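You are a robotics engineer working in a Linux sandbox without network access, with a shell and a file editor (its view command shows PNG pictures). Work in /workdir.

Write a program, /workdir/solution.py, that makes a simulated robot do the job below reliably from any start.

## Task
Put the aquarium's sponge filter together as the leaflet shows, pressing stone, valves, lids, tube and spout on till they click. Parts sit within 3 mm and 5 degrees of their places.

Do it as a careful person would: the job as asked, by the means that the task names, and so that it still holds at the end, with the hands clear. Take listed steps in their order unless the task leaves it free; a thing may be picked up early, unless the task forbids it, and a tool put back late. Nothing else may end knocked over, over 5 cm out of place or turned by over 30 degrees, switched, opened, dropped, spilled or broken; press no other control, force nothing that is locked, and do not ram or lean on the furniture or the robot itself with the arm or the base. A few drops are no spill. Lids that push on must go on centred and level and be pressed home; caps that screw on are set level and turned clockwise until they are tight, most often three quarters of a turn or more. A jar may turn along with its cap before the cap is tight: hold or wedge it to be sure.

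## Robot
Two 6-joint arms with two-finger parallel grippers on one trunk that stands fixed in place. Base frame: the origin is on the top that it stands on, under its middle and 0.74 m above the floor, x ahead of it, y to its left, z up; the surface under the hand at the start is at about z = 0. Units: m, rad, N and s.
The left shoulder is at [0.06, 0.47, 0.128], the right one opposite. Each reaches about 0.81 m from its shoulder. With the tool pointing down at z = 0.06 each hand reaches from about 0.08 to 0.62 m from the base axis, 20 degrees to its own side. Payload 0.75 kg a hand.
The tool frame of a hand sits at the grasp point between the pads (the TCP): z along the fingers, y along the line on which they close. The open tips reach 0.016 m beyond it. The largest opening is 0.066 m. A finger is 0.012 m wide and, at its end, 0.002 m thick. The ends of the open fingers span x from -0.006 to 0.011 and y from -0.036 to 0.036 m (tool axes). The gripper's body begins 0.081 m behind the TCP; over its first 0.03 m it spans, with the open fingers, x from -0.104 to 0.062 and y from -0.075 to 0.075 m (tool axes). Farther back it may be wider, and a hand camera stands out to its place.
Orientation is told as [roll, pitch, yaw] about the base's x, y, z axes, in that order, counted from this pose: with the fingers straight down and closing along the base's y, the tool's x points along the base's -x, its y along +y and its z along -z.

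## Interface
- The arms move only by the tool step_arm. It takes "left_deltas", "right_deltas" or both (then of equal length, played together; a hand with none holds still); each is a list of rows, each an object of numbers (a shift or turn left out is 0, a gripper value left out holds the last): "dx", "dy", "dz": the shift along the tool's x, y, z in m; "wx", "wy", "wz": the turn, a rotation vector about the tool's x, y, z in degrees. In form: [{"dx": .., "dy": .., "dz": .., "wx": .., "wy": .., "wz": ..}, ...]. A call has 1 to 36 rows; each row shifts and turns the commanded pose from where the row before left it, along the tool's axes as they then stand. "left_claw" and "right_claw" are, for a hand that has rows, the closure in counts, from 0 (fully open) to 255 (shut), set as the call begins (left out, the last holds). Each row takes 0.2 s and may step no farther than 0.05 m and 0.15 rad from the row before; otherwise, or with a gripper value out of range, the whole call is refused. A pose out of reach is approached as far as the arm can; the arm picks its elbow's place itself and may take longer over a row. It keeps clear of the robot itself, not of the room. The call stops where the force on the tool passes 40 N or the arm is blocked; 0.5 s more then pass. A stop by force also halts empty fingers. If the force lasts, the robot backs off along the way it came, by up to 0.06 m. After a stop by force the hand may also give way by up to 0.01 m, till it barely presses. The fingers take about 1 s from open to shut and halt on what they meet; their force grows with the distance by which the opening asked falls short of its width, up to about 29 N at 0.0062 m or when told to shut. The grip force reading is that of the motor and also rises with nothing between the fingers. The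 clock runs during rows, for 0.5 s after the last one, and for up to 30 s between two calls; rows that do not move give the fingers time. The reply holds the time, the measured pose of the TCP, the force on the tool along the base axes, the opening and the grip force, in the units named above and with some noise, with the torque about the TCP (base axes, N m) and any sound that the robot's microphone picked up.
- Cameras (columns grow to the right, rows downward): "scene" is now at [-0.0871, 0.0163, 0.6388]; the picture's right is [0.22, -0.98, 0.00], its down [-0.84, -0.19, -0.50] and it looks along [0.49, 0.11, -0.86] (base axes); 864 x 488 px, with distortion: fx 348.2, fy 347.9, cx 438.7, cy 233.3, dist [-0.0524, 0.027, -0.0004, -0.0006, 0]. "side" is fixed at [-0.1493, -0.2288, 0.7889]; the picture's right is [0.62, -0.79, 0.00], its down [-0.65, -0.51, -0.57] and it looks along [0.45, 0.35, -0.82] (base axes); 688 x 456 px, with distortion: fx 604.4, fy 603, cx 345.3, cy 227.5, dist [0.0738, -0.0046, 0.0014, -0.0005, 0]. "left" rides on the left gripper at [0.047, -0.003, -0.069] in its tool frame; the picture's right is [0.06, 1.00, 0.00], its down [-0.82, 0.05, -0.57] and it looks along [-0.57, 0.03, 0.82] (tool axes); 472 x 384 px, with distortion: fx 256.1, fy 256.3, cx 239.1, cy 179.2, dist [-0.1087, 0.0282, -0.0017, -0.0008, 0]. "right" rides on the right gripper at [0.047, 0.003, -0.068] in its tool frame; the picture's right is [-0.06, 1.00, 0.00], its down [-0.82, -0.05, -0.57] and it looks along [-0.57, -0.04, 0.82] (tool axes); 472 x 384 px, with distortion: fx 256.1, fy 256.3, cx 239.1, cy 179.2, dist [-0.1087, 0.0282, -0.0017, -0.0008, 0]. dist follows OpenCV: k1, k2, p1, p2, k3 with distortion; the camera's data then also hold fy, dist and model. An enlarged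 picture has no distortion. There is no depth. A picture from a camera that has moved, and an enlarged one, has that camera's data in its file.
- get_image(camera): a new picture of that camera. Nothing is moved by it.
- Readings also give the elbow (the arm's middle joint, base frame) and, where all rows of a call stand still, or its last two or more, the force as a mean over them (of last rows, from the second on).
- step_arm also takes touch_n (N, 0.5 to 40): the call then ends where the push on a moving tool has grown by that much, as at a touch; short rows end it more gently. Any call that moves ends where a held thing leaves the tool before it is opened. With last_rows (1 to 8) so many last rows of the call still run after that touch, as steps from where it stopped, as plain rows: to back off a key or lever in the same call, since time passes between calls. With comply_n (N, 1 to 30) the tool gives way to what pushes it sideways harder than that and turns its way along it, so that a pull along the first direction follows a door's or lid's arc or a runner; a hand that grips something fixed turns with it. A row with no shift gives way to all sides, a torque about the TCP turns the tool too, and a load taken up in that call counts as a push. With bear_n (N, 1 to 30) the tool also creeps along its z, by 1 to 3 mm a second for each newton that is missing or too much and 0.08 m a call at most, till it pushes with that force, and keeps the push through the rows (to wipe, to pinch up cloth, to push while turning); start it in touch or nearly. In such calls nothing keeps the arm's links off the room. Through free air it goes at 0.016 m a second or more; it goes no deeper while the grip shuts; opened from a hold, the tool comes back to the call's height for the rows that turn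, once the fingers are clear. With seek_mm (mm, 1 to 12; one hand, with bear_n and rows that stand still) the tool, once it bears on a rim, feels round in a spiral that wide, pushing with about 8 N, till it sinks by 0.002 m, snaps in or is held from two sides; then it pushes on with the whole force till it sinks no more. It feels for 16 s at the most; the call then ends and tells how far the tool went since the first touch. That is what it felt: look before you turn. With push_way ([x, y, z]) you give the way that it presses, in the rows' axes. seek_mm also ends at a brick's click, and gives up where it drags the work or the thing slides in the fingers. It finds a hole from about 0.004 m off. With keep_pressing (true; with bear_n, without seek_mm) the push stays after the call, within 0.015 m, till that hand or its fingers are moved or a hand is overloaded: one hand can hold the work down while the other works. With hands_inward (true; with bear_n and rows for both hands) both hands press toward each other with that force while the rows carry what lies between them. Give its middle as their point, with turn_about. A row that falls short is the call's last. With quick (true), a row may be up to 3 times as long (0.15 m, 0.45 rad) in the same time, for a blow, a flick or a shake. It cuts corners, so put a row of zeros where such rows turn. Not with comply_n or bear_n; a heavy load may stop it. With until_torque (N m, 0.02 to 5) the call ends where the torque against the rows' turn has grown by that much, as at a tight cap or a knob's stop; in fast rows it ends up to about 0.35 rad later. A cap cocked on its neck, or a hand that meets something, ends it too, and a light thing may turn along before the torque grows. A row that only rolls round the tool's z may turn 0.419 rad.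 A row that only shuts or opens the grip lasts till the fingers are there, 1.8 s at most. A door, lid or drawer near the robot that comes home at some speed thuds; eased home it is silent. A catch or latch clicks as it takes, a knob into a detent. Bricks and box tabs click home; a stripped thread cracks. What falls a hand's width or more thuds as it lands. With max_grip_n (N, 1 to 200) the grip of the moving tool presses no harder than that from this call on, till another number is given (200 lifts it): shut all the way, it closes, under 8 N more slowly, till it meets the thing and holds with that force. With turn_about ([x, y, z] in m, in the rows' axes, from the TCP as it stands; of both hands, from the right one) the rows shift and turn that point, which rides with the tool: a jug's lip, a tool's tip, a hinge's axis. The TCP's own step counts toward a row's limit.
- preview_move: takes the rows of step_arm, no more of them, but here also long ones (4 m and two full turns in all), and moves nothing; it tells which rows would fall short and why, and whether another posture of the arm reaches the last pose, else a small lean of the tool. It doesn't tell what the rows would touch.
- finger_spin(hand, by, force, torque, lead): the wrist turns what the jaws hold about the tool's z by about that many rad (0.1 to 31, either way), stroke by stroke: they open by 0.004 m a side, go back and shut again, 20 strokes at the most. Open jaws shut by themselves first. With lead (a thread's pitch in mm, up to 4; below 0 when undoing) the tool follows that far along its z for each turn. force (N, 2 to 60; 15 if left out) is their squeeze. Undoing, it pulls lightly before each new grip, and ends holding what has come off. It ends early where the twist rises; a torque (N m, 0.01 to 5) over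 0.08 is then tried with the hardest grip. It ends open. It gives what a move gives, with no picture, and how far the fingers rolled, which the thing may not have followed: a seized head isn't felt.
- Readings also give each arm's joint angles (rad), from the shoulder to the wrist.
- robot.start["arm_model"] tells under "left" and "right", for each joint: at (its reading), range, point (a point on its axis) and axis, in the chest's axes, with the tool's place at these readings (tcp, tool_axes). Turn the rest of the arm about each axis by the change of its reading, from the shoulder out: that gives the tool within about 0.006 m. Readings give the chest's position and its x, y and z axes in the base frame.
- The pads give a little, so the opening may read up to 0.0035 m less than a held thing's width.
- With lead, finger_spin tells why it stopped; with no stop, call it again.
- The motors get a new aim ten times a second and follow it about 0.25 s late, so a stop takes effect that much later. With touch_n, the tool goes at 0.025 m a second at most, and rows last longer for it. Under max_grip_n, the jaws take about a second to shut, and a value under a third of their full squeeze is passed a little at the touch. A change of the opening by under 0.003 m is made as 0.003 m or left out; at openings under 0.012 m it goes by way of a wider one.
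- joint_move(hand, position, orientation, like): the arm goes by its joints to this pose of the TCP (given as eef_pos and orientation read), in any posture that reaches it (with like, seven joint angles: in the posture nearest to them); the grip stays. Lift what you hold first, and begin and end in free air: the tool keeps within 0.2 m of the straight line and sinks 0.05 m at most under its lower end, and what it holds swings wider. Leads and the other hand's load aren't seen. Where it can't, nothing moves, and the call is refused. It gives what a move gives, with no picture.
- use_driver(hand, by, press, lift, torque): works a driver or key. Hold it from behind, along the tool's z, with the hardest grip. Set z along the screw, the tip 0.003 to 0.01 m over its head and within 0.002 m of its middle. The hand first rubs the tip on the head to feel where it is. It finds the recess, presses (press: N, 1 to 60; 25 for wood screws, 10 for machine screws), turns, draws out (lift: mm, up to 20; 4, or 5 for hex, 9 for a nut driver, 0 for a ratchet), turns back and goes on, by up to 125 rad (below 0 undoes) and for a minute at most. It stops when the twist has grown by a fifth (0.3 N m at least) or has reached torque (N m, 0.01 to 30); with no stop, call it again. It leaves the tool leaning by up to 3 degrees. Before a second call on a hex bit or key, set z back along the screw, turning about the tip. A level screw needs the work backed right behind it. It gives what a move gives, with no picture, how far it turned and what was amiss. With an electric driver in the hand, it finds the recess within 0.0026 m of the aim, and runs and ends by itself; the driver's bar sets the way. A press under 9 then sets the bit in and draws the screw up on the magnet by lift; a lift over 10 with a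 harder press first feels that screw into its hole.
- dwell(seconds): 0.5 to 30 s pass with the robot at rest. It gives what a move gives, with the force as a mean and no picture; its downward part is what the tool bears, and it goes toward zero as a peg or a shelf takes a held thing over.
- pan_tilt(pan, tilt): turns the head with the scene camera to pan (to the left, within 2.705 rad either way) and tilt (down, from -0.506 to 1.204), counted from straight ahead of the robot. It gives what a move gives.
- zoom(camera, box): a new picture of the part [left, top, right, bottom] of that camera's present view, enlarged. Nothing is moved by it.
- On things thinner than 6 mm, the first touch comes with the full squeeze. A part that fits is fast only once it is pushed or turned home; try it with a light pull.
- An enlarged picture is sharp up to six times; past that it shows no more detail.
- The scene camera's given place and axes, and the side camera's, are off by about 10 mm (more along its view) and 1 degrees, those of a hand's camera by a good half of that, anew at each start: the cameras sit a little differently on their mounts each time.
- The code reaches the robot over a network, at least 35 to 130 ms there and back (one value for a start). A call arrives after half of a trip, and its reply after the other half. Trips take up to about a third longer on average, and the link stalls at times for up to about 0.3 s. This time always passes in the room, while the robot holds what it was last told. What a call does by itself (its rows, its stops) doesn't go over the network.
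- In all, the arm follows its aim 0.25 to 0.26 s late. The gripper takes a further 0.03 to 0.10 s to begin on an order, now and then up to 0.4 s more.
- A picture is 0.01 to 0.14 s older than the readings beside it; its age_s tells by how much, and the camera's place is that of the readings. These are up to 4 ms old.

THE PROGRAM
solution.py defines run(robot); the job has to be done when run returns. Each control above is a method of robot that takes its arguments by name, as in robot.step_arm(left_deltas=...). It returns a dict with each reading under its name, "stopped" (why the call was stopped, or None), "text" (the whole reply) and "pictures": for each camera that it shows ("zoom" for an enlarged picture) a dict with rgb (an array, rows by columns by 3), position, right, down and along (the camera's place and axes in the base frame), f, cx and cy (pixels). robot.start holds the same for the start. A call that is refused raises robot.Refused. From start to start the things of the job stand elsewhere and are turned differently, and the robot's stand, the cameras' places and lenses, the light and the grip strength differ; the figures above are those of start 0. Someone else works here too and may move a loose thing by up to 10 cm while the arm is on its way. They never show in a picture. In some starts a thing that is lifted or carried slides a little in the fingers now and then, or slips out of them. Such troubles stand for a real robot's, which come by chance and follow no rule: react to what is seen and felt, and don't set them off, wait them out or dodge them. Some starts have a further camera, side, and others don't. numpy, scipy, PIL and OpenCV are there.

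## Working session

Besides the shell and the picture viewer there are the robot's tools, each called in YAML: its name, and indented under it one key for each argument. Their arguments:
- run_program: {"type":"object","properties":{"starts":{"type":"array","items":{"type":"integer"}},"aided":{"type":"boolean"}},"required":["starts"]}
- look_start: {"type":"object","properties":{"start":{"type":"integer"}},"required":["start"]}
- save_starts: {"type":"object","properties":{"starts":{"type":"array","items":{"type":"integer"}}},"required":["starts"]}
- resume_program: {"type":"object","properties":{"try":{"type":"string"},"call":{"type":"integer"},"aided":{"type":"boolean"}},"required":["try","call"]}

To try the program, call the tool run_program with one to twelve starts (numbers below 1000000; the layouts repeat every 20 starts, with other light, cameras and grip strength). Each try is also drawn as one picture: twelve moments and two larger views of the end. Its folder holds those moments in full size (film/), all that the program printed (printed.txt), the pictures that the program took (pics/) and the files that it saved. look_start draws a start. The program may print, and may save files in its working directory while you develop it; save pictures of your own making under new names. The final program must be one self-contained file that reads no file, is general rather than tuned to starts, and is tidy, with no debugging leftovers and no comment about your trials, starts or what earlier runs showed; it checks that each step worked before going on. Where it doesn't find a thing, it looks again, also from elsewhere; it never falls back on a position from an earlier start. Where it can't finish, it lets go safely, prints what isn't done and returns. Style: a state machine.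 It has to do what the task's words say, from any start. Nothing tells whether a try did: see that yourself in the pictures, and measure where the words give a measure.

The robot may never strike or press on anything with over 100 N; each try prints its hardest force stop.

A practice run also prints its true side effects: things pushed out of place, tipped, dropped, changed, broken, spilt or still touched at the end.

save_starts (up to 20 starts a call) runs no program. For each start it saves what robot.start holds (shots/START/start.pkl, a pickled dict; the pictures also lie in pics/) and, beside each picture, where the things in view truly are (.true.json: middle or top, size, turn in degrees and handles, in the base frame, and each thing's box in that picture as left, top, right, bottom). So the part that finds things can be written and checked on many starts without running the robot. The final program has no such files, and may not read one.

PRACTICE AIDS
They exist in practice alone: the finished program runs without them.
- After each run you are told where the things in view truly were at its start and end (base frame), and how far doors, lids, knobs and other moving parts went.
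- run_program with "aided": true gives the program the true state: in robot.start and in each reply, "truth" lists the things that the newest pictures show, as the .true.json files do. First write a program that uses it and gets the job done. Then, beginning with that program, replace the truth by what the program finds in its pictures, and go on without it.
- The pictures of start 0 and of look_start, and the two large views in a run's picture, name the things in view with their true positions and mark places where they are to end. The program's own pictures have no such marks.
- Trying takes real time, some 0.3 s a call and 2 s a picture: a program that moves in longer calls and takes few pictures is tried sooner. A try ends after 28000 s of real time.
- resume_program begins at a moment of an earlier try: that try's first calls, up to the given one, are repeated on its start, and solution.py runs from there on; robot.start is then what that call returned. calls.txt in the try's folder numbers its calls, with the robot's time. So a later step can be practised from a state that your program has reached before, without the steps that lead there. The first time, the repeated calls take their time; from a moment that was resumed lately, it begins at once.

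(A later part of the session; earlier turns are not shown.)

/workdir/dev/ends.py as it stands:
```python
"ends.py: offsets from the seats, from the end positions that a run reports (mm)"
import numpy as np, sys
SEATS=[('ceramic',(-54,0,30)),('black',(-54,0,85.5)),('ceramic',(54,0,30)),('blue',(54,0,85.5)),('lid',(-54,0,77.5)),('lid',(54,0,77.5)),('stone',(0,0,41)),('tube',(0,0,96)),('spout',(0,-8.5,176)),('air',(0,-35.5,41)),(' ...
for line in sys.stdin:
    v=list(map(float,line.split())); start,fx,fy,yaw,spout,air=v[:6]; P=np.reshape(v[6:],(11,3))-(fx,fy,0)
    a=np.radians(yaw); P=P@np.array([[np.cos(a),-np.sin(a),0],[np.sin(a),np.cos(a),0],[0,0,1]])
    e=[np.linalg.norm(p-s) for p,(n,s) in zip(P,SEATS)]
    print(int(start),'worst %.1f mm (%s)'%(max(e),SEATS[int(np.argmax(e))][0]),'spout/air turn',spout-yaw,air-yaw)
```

View /workdir/runs/029_start132/film.png

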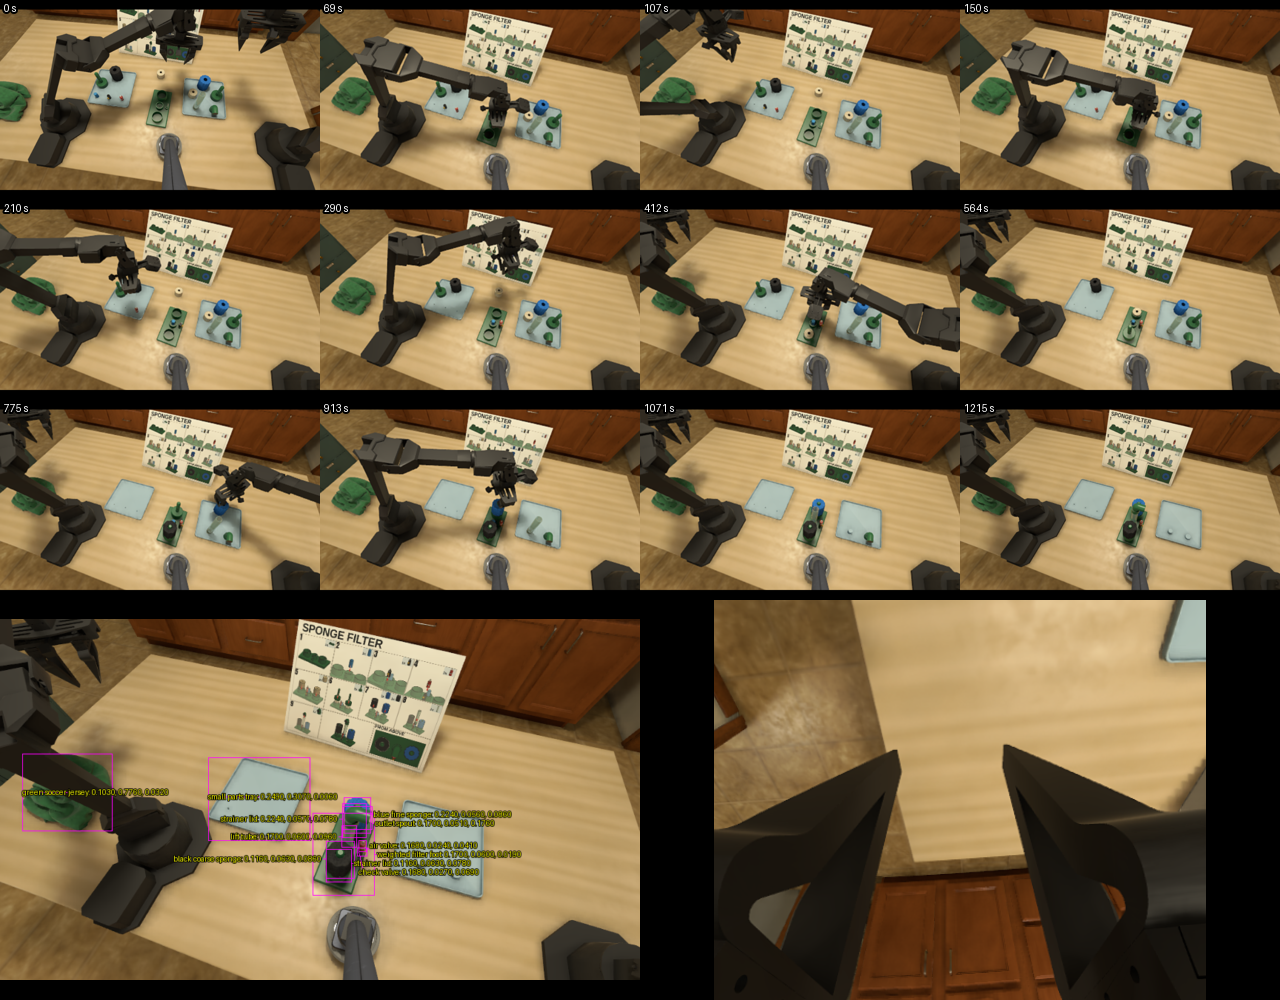

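run_program:
  starts: [126,127,128,129,130,131,134,135,138,139]

```text
start 126: the program ran to its end; ended at 1208 s after 857 calls; force stops 0; side effects: none; picture: runs/030_start126/film.png
truly, at the start (base frame, m): weighted filter foot middle [0.202, 0.064, 0.019], turned 16.0 degrees; ceramic block middle [0.255, 0.197, 0.022], turned -90.0 degrees; black coarse sponge middle [0.312, 0.247, 0.037], turned -90.0 degrees; ceramic block middle [0.265, -0.109, 0.022], turned -93.0 degrees; blue fine sponge middle [0.319, -0.162, 0.037], turned -93.0 degrees; strainer lid middle [0.262, 0.313, 0.052], turned -90.0 degrees; strainer lid middle [0.265, -0.226, 0.052], turned -93.0 degrees; air stone middle [0.19, 0.317, 0.019], turned -90.0 degrees; lift tube middle [0.199, -0.124, 0.074], turned -93.0 degrees; outlet spout middle [0.186, -0.203, 0.028], turned -93.0 degrees; air valve middle [0.187, 0.255, 0.021], turned -90.0 degrees; check valve middle [0.19, 0.193, 0.023], turned -90.0 degrees; rinsing tray middle [0.256, -0.167, 0.011], turned -93.0 degrees; filter leaflet middle [0.59, -0.041, 0.133], turned -91.0 degrees; small parts tray middle [0.25, 0.255, 0.006], turned -90.0 degrees
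truly, at the end (base frame, m): weighted filter foot middle [0.202, 0.064, 0.019], turned 16.0 degrees; ceramic block middle [0.151, 0.048, 0.03], turned -15.0 degrees; black coarse sponge middle [0.15, 0.049, 0.086], turned -126.0 degrees; ceramic block middle [0.254, 0.079, 0.03], turned 27.0 degrees; blue fine sponge middle [0.254, 0.079, 0.086], turned -29.0 degrees; strainer lid middle [0.15, 0.049, 0.078], turned -134.0 degrees; strainer lid middle [0.254, 0.079, 0.078], turned -78.0 degrees; air stone middle [0.202, 0.064, 0.041], turned -118.0 degrees; lift tube middle [0.202, 0.064, 0.096], turned 27.0 degrees; outlet spout middle [0.204, 0.056, 0.176], turned 16.0 degrees; air valve middle [0.212, 0.03, 0.041], turned 16.0 degrees; check valve middle [0.211, 0.032, 0.069], turned -120.0 degrees; green soccer jersey middle [0.103, 0.726, 0.032], its own corners (two of the hem, then the upper outer ends) [[0.111, 0.708, 0.021], [0.117, 0.729, 0.001], [0.042, 0.745, 0.001], [0.207, 0.75, 0.007]], the middle of its top edge [0.106, 0.788, 0.001], 19% lying open

start 127: the program ran to its end; ended at 1147 s after 821 calls; force stops 0; side effects: none; picture: runs/030_start127/film.png
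truly, at the start (base frame, m): weighted filter foot middle [0.221, 0.133, 0.019], turned -162.0 degrees; ceramic block middle [0.365, 0.173, 0.018], turned 125.0 degrees; black coarse sponge middle [0.341, 0.322, 0.037], turned -106.0 degrees; ceramic block middle [0.307, -0.002, 0.022], turned -91.0 degrees; blue fine sponge middle [0.363, -0.053, 0.037], turned -91.0 degrees; strainer lid middle [0.293, 0.408, 0.052], turned -87.0 degrees; strainer lid middle [0.312, -0.119, 0.052], turned -91.0 degrees; air stone middle [0.221, 0.408, 0.019], turned -87.0 degrees; lift tube middle [0.241, -0.019, 0.074], turned -91.0 degrees; outlet spout middle [0.231, -0.099, 0.028], turned -91.0 degrees; air valve middle [0.221, 0.346, 0.021], turned -87.0 degrees; check valve middle [0.227, 0.284, 0.023], turned -87.0 degrees; rinsing tray middle [0.301, -0.06, 0.011], turned -91.0 degrees; filter leaflet middle [0.592, 0.065, 0.133], turned -90.0 degrees; small parts tray middle [0.284, 0.349, 0.006], turned -87.0 degrees
truly, at the end (base frame, m): weighted filter foot middle [0.221, 0.133, 0.019], turned -162.0 degrees; ceramic block middle [0.271, 0.15, 0.03], turned 125.0 degrees; black coarse sponge middle [0.272, 0.15, 0.086], turned -143.0 degrees; ceramic block middle [0.169, 0.117, 0.03], turned -165.0 degrees; blue fine sponge middle [0.169, 0.116, 0.086], turned -60.0 degrees; strainer lid middle [0.272, 0.15, 0.078], turned -117.0 degrees; strainer lid middle [0.169, 0.116, 0.078], turned -46.0 degrees; air stone middle [0.221, 0.133, 0.041], turned -150.0 degrees; lift tube middle [0.221, 0.133, 0.096], turned -1.0 degrees; outlet spout middle [0.218, 0.141, 0.176], turned -162.0 degrees; air valve middle [0.209, 0.167, 0.041], turned -162.0 degrees; check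 valve middle [0.21, 0.164, 0.069], turned -138.0 degrees; green soccer jersey middle [0.153, 0.826, 0.032], its own corners (two of the hem, then the upper outer ends) [[0.161, 0.808, 0.021], [0.167, 0.829, 0.001], [0.093, 0.845, 0.001], [0.257, 0.85, 0.007]], the middle of its top edge [0.156, 0.888, 0.001], 19% lying open; small parts tray middle [0.282, 0.35, 0.006], turned -87.0 degrees

start 128: the program ran to its end; ended at 1155 s after 874 calls; force stops 0; side effects: none; picture: runs/030_start128/film.png
truly, at the start (base frame, m): weighted filter foot middle [0.293, 0.105, 0.019], turned -1.0 degrees; ceramic block middle [0.366, 0.22, 0.018], turned -62.0 degrees; black coarse sponge middle [0.307, 0.326, 0.037], turned -103.0 degrees; ceramic block middle [0.309, -0.026, 0.022], turned -93.0 degrees; blue fine sponge middle [0.363, -0.079, 0.037], turned -93.0 degrees; strainer lid middle [0.312, 0.402, 0.052], turned -93.0 degrees; strainer lid middle [0.31, -0.142, 0.052], turned -93.0 degrees; air stone middle [0.24, 0.409, 0.019], turned -93.0 degrees; lift tube middle [0.243, -0.041, 0.074], turned -93.0 degrees; outlet spout middle [0.23, -0.12, 0.028], turned -93.0 degrees; air valve middle [0.234, 0.347, 0.021], turned -93.0 degrees; check valve middle [0.234, 0.285, 0.023], turned -93.0 degrees; rinsing tray middle [0.301, -0.084, 0.011], turned -93.0 degrees; filter leaflet middle [0.599, 0.087, 0.133], turned -90.0 degrees; small parts tray middle [0.297, 0.345, 0.006], turned -93.0 degrees
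truly, at the end (base frame, m): weighted filter foot middle [0.293, 0.105, 0.019], turned -1.0 degrees; ceramic block middle [0.239, 0.106, 0.03], turned -62.0 degrees; black coarse sponge middle [0.239, 0.106, 0.086], turned -119.0 degrees; ceramic block middle [0.347, 0.104, 0.03], turned -77.0 degrees; blue fine sponge middle [0.346, 0.104, 0.086], turned -39.0 degrees; strainer lid middle [0.239, 0.106, 0.078], turned -78.0 degrees; strainer lid middle [0.347, 0.103, 0.078], turned -33.0 degrees; air stone middle [0.293, 0.105, 0.041], turned -102.0 degrees; lift tube middle [0.293, 0.105, 0.096], turned -32.0 degrees; outlet spout middle [0.293, 0.096, 0.176], turned -1.0 degrees; air valve middle [0.292, 0.069, 0.041], turned -1.0 degrees; check valve middle [0.292, 0.072, 0.069], turned -150.0 degrees; green soccer jersey middle [0.153, 0.826, 0.032], its own corners (two of the hem, then the upper outer ends) [[0.161, 0.808, 0.021], [0.167, 0.829, 0.001], [0.093, 0.845, 0.001], [0.257, 0.85, 0.007]], the middle of its top edge [0.156, 0.888, 0.001], 19% lying open; small parts tray middle [0.296, 0.345, 0.006], turned -92.0 degrees

start 129: the program ran to its end; ended at 1087 s after 806 calls; force stops 0; side effects: none; picture: runs/030_start129/film.png
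truly, at the start (base frame, m): weighted filter foot middle [0.223, 0.124, 0.019], turned 41.0 degrees; ceramic block middle [0.412, 0.143, 0.018], turned -26.0 degrees; black coarse sponge middle [0.308, 0.317, 0.037], turned 145.0 degrees; ceramic block middle [0.311, -0.028, 0.022], turned -91.0 degrees; blue fine sponge middle [0.367, -0.079, 0.037], turned -91.0 degrees; strainer lid middle [0.304, 0.405, 0.052], turned -95.0 degrees; strainer lid middle [0.316, -0.144, 0.052], turned -91.0 degrees; air stone middle [0.233, 0.416, 0.019], turned -95.0 degrees; lift tube middle [0.246, -0.045, 0.074], turned -91.0 degrees; outlet spout middle [0.236, -0.125, 0.028], turned -91.0 degrees; air valve middle [0.225, 0.355, 0.021], turned -95.0 degrees; check valve middle [0.221, 0.293, 0.023], turned -95.0 degrees; rinsing tray middle [0.305, -0.086, 0.011], turned -91.0 degrees; filter leaflet middle [0.618, 0.068, 0.133], turned -92.0 degrees; small parts tray middle [0.287, 0.349, 0.006], turned -95.0 degrees
truly, at the end (base frame, m): weighted filter foot middle [0.223, 0.124, 0.019], turned 41.0 degrees; ceramic block middle [0.182, 0.089, 0.03], turned -116.0 degrees; black coarse sponge middle [0.182, 0.09, 0.086], turned 105.0 degrees; ceramic block middle [0.263, 0.16, 0.03], turned -136.0 degrees; blue fine sponge middle [0.263, 0.16, 0.086], turned -5.0 degrees; strainer lid middle [0.182, 0.089, 0.078], turned -167.0 degrees; strainer lid middle [0.264, 0.16, 0.078], turned -34.0 degrees; air stone middle [0.223, 0.124, 0.041], turned 166.0 degrees; lift tube middle [0.223, 0.124, 0.096], turned -136.0 degrees; outlet spout middle [0.228, 0.118, 0.176], turned 40.0 degrees; air valve middle [0.246, 0.097, 0.041], turned 41.0 degrees; check valve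 middle [0.244, 0.1, 0.069], turned -125.0 degrees; green soccer jersey middle [0.153, 0.826, 0.032], its own corners (two of the hem, then the upper outer ends) [[0.161, 0.808, 0.021], [0.167, 0.829, 0.001], [0.093, 0.845, 0.001], [0.257, 0.85, 0.007]], the middle of its top edge [0.156, 0.888, 0.001], 19% lying open; small parts tray middle [0.285, 0.35, 0.006], turned -95.0 degrees

start 130: the program ran to its end; ended at 1289 s after 900 calls; force stops 0; side effects: none; picture: runs/030_start130/film.png
truly, at the start (base frame, m): weighted filter foot middle [0.26, 0.061, 0.019], turned 88.0 degrees; ceramic block middle [0.378, 0.078, 0.018], turned 17.0 degrees; black coarse sponge middle [0.359, 0.277, 0.037], turned -96.0 degrees; ceramic block middle [0.305, -0.087, 0.022], turned -90.0 degrees; blue fine sponge middle [0.362, -0.137, 0.037], turned -90.0 degrees; strainer lid middle [0.316, 0.348, 0.052], turned -96.0 degrees; strainer lid middle [0.312, -0.203, 0.052], turned -90.0 degrees; air stone middle [0.245, 0.359, 0.019], turned -96.0 degrees; lift tube middle [0.24, -0.105, 0.074], turned -90.0 degrees; outlet spout middle [0.231, -0.185, 0.028], turned -90.0 degrees; air valve middle [0.236, 0.298, 0.021], turned -96.0 degrees; check valve middle [0.232, 0.236, 0.023], turned -96.0 degrees; filter leaflet middle [0.6, 0.081, 0.133], turned -83.0 degrees; rinsing tray middle [0.3, -0.145, 0.011], turned -90.0 degrees; small parts tray middle [0.298, 0.291, 0.006], turned -96.0 degrees
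truly, at the end (base frame, m): weighted filter foot middle [0.26, 0.061, 0.019], turned 88.0 degrees; ceramic block middle [0.257, 0.008, 0.03], turned 2.0 degrees; black coarse sponge middle [0.258, 0.006, 0.086], turned -121.0 degrees; ceramic block middle [0.262, 0.115, 0.03], turned -131.0 degrees; blue fine sponge middle [0.262, 0.115, 0.086], turned -6.0 degrees; strainer lid middle [0.262, 0.115, 0.078], turned -124.0 degrees; strainer lid middle [0.258, 0.007, 0.078], turned -60.0 degrees; air stone middle [0.26, 0.061, 0.041], turned -104.0 degrees; lift tube middle [0.26, 0.061, 0.096], turned -60.0 degrees; outlet spout middle [0.268, 0.061, 0.176], turned 88.0 degrees; air valve middle [0.296, 0.06, 0.041], turned 88.0 degrees; check valve middle [0.293, 0.06, 0.069], turned -132.0 degrees; green soccer jersey middle [0.153, 0.776, 0.032], its own corners (two of the hem, then the upper outer ends) [[0.161, 0.758, 0.021], [0.167, 0.779, 0.001], [0.092, 0.795, 0.001], [0.257, 0.8, 0.007]], the middle of its top edge [0.156, 0.838, 0.001], 19% lying open

start 131: the program ran to its end; ended at 1191 s after 873 calls; force stops 0; side effects: none; picture: runs/030_start131/film.png
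truly, at the start (base frame, m): weighted filter foot middle [0.242, 0.105, 0.019], turned -158.0 degrees; ceramic block middle [0.295, 0.292, 0.022], turned -90.0 degrees; black coarse sponge middle [0.352, 0.342, 0.037], turned -90.0 degrees; ceramic block middle [0.305, -0.037, 0.022], turned -90.0 degrees; blue fine sponge middle [0.362, -0.087, 0.037], turned -90.0 degrees; strainer lid middle [0.303, 0.408, 0.052], turned -90.0 degrees; strainer lid middle [0.312, -0.153, 0.052], turned -90.0 degrees; air stone middle [0.231, 0.413, 0.019], turned -90.0 degrees; lift tube middle [0.24, -0.055, 0.074], turned -90.0 degrees; outlet spout middle [0.231, -0.135, 0.028], turned -90.0 degrees; air valve middle [0.228, 0.351, 0.021], turned -90.0 degrees; check valve middle [0.23, 0.289, 0.023], turned -90.0 degrees; rinsing tray middle [0.3, -0.095, 0.011], turned -90.0 degrees; filter leaflet middle [0.597, 0.201, 0.133], turned -76.0 degrees; small parts tray middle [0.291, 0.351, 0.006], turned -90.0 degrees
truly, at the end (base frame, m): weighted filter foot middle [0.242, 0.105, 0.019], turned -158.0 degrees; ceramic block middle [0.293, 0.127, 0.03], turned -165.0 degrees; black coarse sponge middle [0.292, 0.126, 0.086], turned -121.0 degrees; ceramic block middle [0.192, 0.086, 0.03], turned -150.0 degrees; blue fine sponge middle [0.192, 0.086, 0.086], turned -15.0 degrees; strainer lid middle [0.292, 0.126, 0.078], turned -120.0 degrees; strainer lid middle [0.192, 0.085, 0.078], turned -15.0 degrees; air stone middle [0.242, 0.105, 0.041], turned -151.0 degrees; lift tube middle [0.242, 0.105, 0.096], turned -135.0 degrees; outlet spout middle [0.239, 0.113, 0.176], turned -158.0 degrees; air valve middle [0.229, 0.139, 0.041], turned -158.0 degrees; check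 valve middle [0.23, 0.136, 0.069], turned -102.0 degrees; green soccer jersey middle [0.153, 0.826, 0.032], its own corners (two of the hem, then the upper outer ends) [[0.161, 0.808, 0.021], [0.167, 0.829, 0.001], [0.093, 0.845, 0.001], [0.257, 0.85, 0.007]], the middle of its top edge [0.156, 0.888, 0.001], 19% lying open; small parts tray middle [0.29, 0.351, 0.006], turned -90.0 degrees

start 134: the program ran to its end; ended at 1248 s after 880 calls; force stops 0; side effects: none; picture: runs/030_start134/film.png
truly, at the start (base frame, m): weighted filter foot middle [0.319, 0.085, 0.019], turned 174.0 degrees; ceramic block middle [0.366, 0.19, 0.018], turned 120.0 degrees; black coarse sponge middle [0.346, 0.332, 0.037], turned 61.0 degrees; ceramic block middle [0.305, -0.037, 0.022], turned -90.0 degrees; blue fine sponge middle [0.362, -0.087, 0.037], turned -90.0 degrees; strainer lid middle [0.312, 0.413, 0.052], turned -90.0 degrees; strainer lid middle [0.312, -0.153, 0.052], turned -90.0 degrees; air stone middle [0.24, 0.417, 0.019], turned -90.0 degrees; lift tube middle [0.24, -0.055, 0.074], turned -90.0 degrees; outlet spout middle [0.231, -0.135, 0.028], turned -90.0 degrees; air valve middle [0.237, 0.355, 0.021], turned -90.0 degrees; check valve middle [0.24, 0.293, 0.023], turned -90.0 degrees; rinsing tray middle [0.3, -0.095, 0.011], turned -90.0 degrees; filter leaflet middle [0.627, 0.002, 0.133], turned -85.0 degrees; small parts tray middle [0.3, 0.355, 0.006], turned -90.0 degrees
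truly, at the end (base frame, m): weighted filter foot middle [0.319, 0.086, 0.019], turned 174.0 degrees; ceramic block middle [0.373, 0.08, 0.03], turned 107.0 degrees; black coarse sponge middle [0.373, 0.081, 0.086], turned 45.0 degrees; ceramic block middle [0.265, 0.091, 0.03], turned -90.0 degrees; blue fine sponge middle [0.265, 0.091, 0.086], turned -14.0 degrees; strainer lid middle [0.373, 0.08, 0.078], turned -105.0 degrees; strainer lid middle [0.265, 0.091, 0.078], turned -30.0 degrees; air stone middle [0.319, 0.086, 0.041], turned 75.0 degrees; lift tube middle [0.319, 0.086, 0.096], turned 180.0 degrees; outlet spout middle [0.32, 0.094, 0.176], turned 174.0 degrees; air valve middle [0.322, 0.121, 0.041], turned 174.0 degrees; check valve middle [0.322, 0.118, 0.069], turned -90.0 degrees; green soccer jersey middle [0.153, 0.826, 0.032], its own corners (two of the hem, then the upper outer ends) [[0.161, 0.808, 0.021], [0.167, 0.829, 0.001], [0.093, 0.845, 0.001], [0.257, 0.85, 0.007]], the middle of its top edge [0.156, 0.888, 0.001], 19% lying open; small parts tray middle [0.3, 0.356, 0.006], turned -90.0 degrees
Setback: the ceramic block is not where it was

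start 135: the program ran to its end; ended at 1288 s after 907 calls; force stops 0; side effects: none; picture: runs/030_start135/film.png
truly, at the start (base frame, m): weighted filter foot middle [0.342, 0.1, 0.019], turned 13.0 degrees; ceramic block middle [0.305, 0.297, 0.022], turned -90.0 degrees; black coarse sponge middle [0.362, 0.347, 0.037], turned -90.0 degrees; ceramic block middle [0.305, -0.037, 0.022], turned -90.0 degrees; blue fine sponge middle [0.362, -0.087, 0.037], turned -90.0 degrees; strainer lid middle [0.312, 0.413, 0.052], turned -90.0 degrees; strainer lid middle [0.312, -0.153, 0.052], turned -90.0 degrees; air stone middle [0.24, 0.417, 0.019], turned -90.0 degrees; lift tube middle [0.24, -0.055, 0.074], turned -90.0 degrees; outlet spout middle [0.231, -0.135, 0.028], turned -90.0 degrees; air valve middle [0.237, 0.355, 0.021], turned -90.0 degrees; check valve middle [0.24, 0.293, 0.023], turned -90.0 degrees; rinsing tray middle [0.3, -0.095, 0.011], turned -90.0 degrees; filter leaflet middle [0.574, 0.049, 0.133], turned -84.0 degrees; small parts tray middle [0.3, 0.355, 0.006], turned -90.0 degrees
truly, at the end (base frame, m): weighted filter foot middle [0.342, 0.1, 0.019], turned 13.0 degrees; ceramic block middle [0.289, 0.089, 0.03], turned -150.0 degrees; black coarse sponge middle [0.289, 0.088, 0.086], turned -136.0 degrees; ceramic block middle [0.393, 0.112, 0.03], turned -77.0 degrees; blue fine sponge middle [0.394, 0.113, 0.086], turned -14.0 degrees; strainer lid middle [0.289, 0.088, 0.078], turned -119.0 degrees; strainer lid middle [0.394, 0.113, 0.078], turned -14.0 degrees; air stone middle [0.342, 0.1, 0.041], turned -104.0 degrees; lift tube middle [0.342, 0.1, 0.096], turned 9.0 degrees; outlet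 spout middle [0.344, 0.092, 0.176], turned 14.0 degrees; air valve middle [0.35, 0.066, 0.041], turned 14.0 degrees; check valve middle [0.349, 0.068, 0.069], turned -87.0 degrees; green soccer jersey middle [0.153, 0.826, 0.032], its own corners (two of the hem, then the upper outer ends) [[0.161, 0.808, 0.021], [0.167, 0.829, 0.001], [0.093, 0.845, 0.001], [0.257, 0.85, 0.007]], the middle of its top edge [0.156, 0.888, 0.001], 19% lying open; small parts tray middle [0.3, 0.355, 0.006], turned -90.0 degrees

start 138: the program ran to its end; ended at 1119 s after 817 calls; force stops 0; side effects: none; picture: runs/030_start138/film.png
truly, at the start (base frame, m): weighted filter foot middle [0.278, 0.122, 0.019], turned 6.0 degrees; ceramic block middle [0.428, 0.18, 0.018], turned -151.0 degrees; black coarse sponge middle [0.362, 0.347, 0.037], turned -90.0 degrees; ceramic block middle [0.312, -0.021, 0.022], turned -93.0 degrees; blue fine sponge middle [0.367, -0.074, 0.037], turned -93.0 degrees; strainer lid middle [0.312, 0.413, 0.052], turned -90.0 degrees; strainer lid middle [0.314, -0.137, 0.052], turned -93.0 degrees; air stone middle [0.24, 0.417, 0.019], turned -90.0 degrees; lift tube middle [0.246, -0.036, 0.074], turned -93.0 degrees; outlet spout middle [0.234, -0.116, 0.028], turned -93.0 degrees; air valve middle [0.237, 0.355, 0.021], turned -90.0 degrees; check valve middle [0.24, 0.293, 0.023], turned -90.0 degrees; filter leaflet middle [0.601, 0.17, 0.133], turned -91.0 degrees; rinsing tray middle [0.304, -0.079, 0.011], turned -93.0 degrees; small parts tray middle [0.3, 0.355, 0.006], turned -90.0 degrees
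truly, at the end (base frame, m): weighted filter foot middle [0.278, 0.122, 0.019], turned 6.0 degrees; ceramic block middle [0.224, 0.116, 0.03], turned -151.0 degrees; black coarse sponge middle [0.224, 0.117, 0.086], turned -135.0 degrees; ceramic block middle [0.331, 0.128, 0.03], turned -77.0 degrees; blue fine sponge middle [0.332, 0.129, 0.086], turned -30.0 degrees; strainer lid middle [0.224, 0.117, 0.078], turned -120.0 degrees; strainer lid middle [0.332, 0.128, 0.078], turned -17.0 degrees; air stone middle [0.278, 0.122, 0.041], turned -105.0 degrees; lift tube middle [0.278, 0.122, 0.096], turned -33.0 degrees; outlet spout middle [0.279, 0.114, 0.176], turned 6.0 degrees; air valve middle [0.282, 0.087, 0.041], turned 6.0 degrees; check valve middle [0.282, 0.09, 0.069], turned -105.0 degrees; green soccer jersey middle [0.153, 0.826, 0.032], its own corners (two of the hem, then the upper outer ends) [[0.161, 0.808, 0.021], [0.167, 0.829, 0.001], [0.093, 0.845, 0.001], [0.257, 0.85, 0.007]], the middle of its top edge [0.156, 0.888, 0.001], 19% lying open; small parts tray middle [0.3, 0.355, 0.006], turned -90.0 degrees

start 139: the program ran to its end; ended at 1686 s after 1200 calls; force stops 0; side effects: none; picture: runs/030_start139/film.png
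truly, at the start (base frame, m): weighted filter foot middle [0.323, 0.081, 0.019], turned -91.0 degrees; ceramic block middle [0.418, 0.102, 0.018], turned -52.0 degrees; black coarse sponge middle [0.344, 0.251, 0.037], turned 10.0 degrees; ceramic block middle [0.305, -0.087, 0.022], turned -90.0 degrees; blue fine sponge middle [0.362, -0.137, 0.037], turned -90.0 degrees; strainer lid middle [0.312, 0.363, 0.052], turned -90.0 degrees; strainer lid middle [0.312, -0.203, 0.052], turned -90.0 degrees; air stone middle [0.24, 0.367, 0.019], turned -90.0 degrees; lift tube middle [0.24, -0.105, 0.074], turned -90.0 degrees; outlet spout middle [0.231, -0.185, 0.028], turned -90.0 degrees; air valve middle [0.237, 0.305, 0.021], turned -90.0 degrees; check valve middle [0.24, 0.243, 0.023], turned -90.0 degrees; rinsing tray middle [0.3, -0.145, 0.011], turned -90.0 degrees; filter leaflet middle [0.616, 0.016, 0.133], turned -86.0 degrees; small parts tray middle [0.3, 0.305, 0.006], turned -90.0 degrees
truly, at the end (base frame, m): weighted filter foot middle [0.323, 0.081, 0.019], turned -92.0 degrees; ceramic block middle [0.324, 0.134, 0.03], turned -96.0 degrees; black coarse sponge middle [0.325, 0.135, 0.086], turned -14.0 degrees; ceramic block middle [0.321, 0.027, 0.03], turned -120.0 degrees; blue fine sponge middle [0.322, 0.027, 0.086], turned -149.0 degrees; strainer lid middle [0.325, 0.135, 0.078], turned -120.0 degrees; strainer lid middle [0.322, 0.027, 0.078], turned -75.0 degrees; air stone middle [0.323, 0.081, 0.041], turned -136.0 degrees; lift tube middle [0.323, 0.081, 0.096], turned -75.0 degrees; outlet spout middle [0.315, 0.081, 0.176], turned -91.0 degrees; air valve middle [0.287, 0.082, 0.041], turned -91.0 degrees; check valve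 middle [0.29, 0.082, 0.069], turned -92.0 degrees; green soccer jersey middle [0.153, 0.776, 0.032], its own corners (two of the hem, then the upper outer ends) [[0.161, 0.758, 0.021], [0.167, 0.779, 0.001], [0.092, 0.795, 0.001], [0.257, 0.8, 0.007]], the middle of its top edge [0.156, 0.838, 0.001], 19% lying open
Setback: the air stone is not where it was
Setback: the blue sponge does not go onto its seat
```

```bash
cd /workdir; python3 dev/ends.py <<'EOF'
126 202 64 16 16 16 151 48 30 150 49 86 254 79 30 254 79 86 150 49 78 254 79 78 202 64 41 202 64 96 204 56 176 212 30 41 211 32 69
127 221 133 -162 -162 -162 271 150 30 272 150 86 169 117 30 169 116 86 272 150 78 169 116 78 221 133 41 221 133 96 218 141 176 209 167 41 210 164 69
128 293 105 -1 -1 -1 239 106 30 239 106 86 347 104 30 346 104 86 239 106 78 347 103 78 293 105 41 293 105 96 293 96 176 292 69 41 292 72 69
129 223 124 41 40 41 182 89 30 182 90 86 263 160 30 263 160 86 182 89 78 264 160 78 223 124 41 223 124 96 228 118 176 246 97 41 244 100 69
130 260 61 88 88 88 257 8 30 258 6 86 262 115 30 262 115 86 258 7 78 262 115 78 260 61 41 260 61 96 268 61 176 296 60 41 293 60 69
131 242 105 -158 -158 -158 293 127 30 292 126 86 192 86 30 192 86 86 292 126 78 192 85 78 242 105 41 242 105 96 239 113 176 229 139 41 230 136 69
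134 319 86 174 174 174 373 80 30 373 81 86 265 91 30 265 91 86 373 80 78 265 91 78 319 86 41 319 86 96 320 94 176 322 121 41 322 118 69
135 342 100 13 14 14 289 89 30 289 88 86 393 112 30 394 113 86 289 88 78 394 113 78 342 100 41 342 100 96 344 92 176 350 66 41 349 68 69
138 278 122 6 6 6 224 116 30 224 117 86 331 128 30 332 129 86 224 117 78 332 128 78 278 122 41 278 122 96 279 114 176 282 87 41 282 90 69
139 323 81 -92 -91 -91 324 134 30 325 135 86 321 27 30 322 27 86 325 135 78 322 27 78 323 81 41 323 81 96 315 81 176 287 82 41 290 82 69
EOF
cmp solution.py runs/030_start139/solution.py && echo unchanged; wc -l solution.py; sed -n 1,24p solution.py; grep -nEi 'open\(|pickle|truth|start [0-9]|trial[s ]|debug|TODO' solution.py; grep -n 'print(' solution.py; sed -n 322,346p runs/029_start132/calls.txt | awk '{printf "%s:%s ",$1,$4}'
```

```text
126 worst 1.4 mm (ceramic) spout/air turn 0.0 0.0
127 worst 1.4 mm (ceramic) spout/air turn 0.0 0.0
128 worst 1.2 mm (lid) spout/air turn 0.0 0.0
129 worst 1.5 mm (black) spout/air turn -1.0 0.0
130 worst 1.5 mm (ceramic) spout/air turn 0.0 0.0
131 worst 2.0 mm (ceramic) spout/air turn 0.0 0.0
134 worst 1.1 mm (check) spout/air turn 0.0 0.0
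135 worst 1.6 mm (ceramic) spout/air turn 1.0 1.0
138 worst 1.5 mm (blue) spout/air turn 0.0 0.0
139 worst 1.3 mm (ceramic) spout/air turn 1.0 1.0
unchanged
2517 solution.py
"""Puts the aquarium's sponge filter together, in the leaflet's order.

The head's camera charts the table by matching the parts' shapes to its picture. For each step a
hand takes the part (by way of a free spot where the other hand has to seat it, or where it has
fallen over), lines it up with its seat under the hand's own camera, taps it past each rim and
presses it home. A step counts as done by its click, or by the height at which the part is seen.
`Job`, at the end of the file, is the state machine.
"""

import functools
import itertools

import cv2
import numpy as np
from scipy.linalg import block_diag
from scipy.spatial import ConvexHull
from scipy.spatial.transform import Rotation

MM = 0.001
DEG = np.pi / 180
UP = np.array([0.0, 0.0, 1.0])
TOOL_DOWN = np.diag([-1.0, 1.0, -1.0])
RING = np.array([(np.cos(angle), np.sin(angle), 0.0) for angle in np.arange(12) * np.pi / 6])

873:    trials = trial_poses(shape, pose, spread, picture, 6 * count)
874:    return slide(shape, trials, picture, blockers, reach, min(2 * len(trials), count))
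1000:    """An unknown small twist between a reading and the truth."""
1401:        trials = [frame(picture.eye * (1 - scale)) for scale in (0.86, 0.93, 1.0, 1.07, 1.14)]
1403:                for guess in slide(fingers, trials, picture, (), 18 * MM, 5)]
2346:                print("Setback:", setback)
2513:                print("Not done:", step.kind.name)
322:step_arm 323:step_arm 324:step_arm 325:step_arm 326:step_arm 327:step_arm 328:zoom 329:step_arm 330:step_arm 331:step_arm 332:step_arm 333:step_arm 334:pan_tilt 335:zoom 336:zoom 337:zoom 338:zoom 339:zoom 340:zoom 341:zoom 342:zoom 343:zoom 344:pan_tilt 345:zoom 346:zoom 
```

View /workdir/runs/030_start139/film.png

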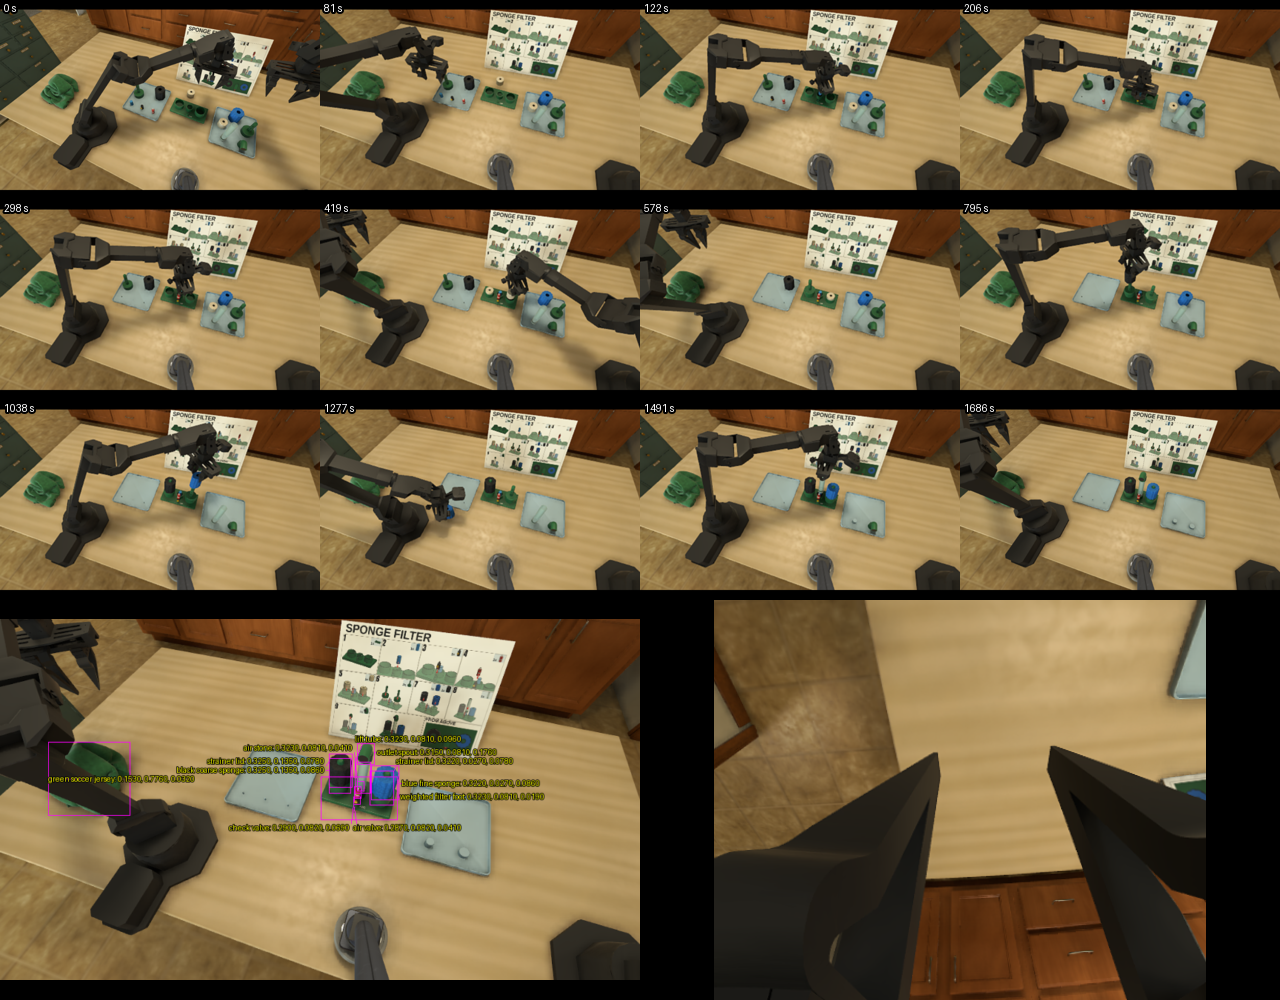

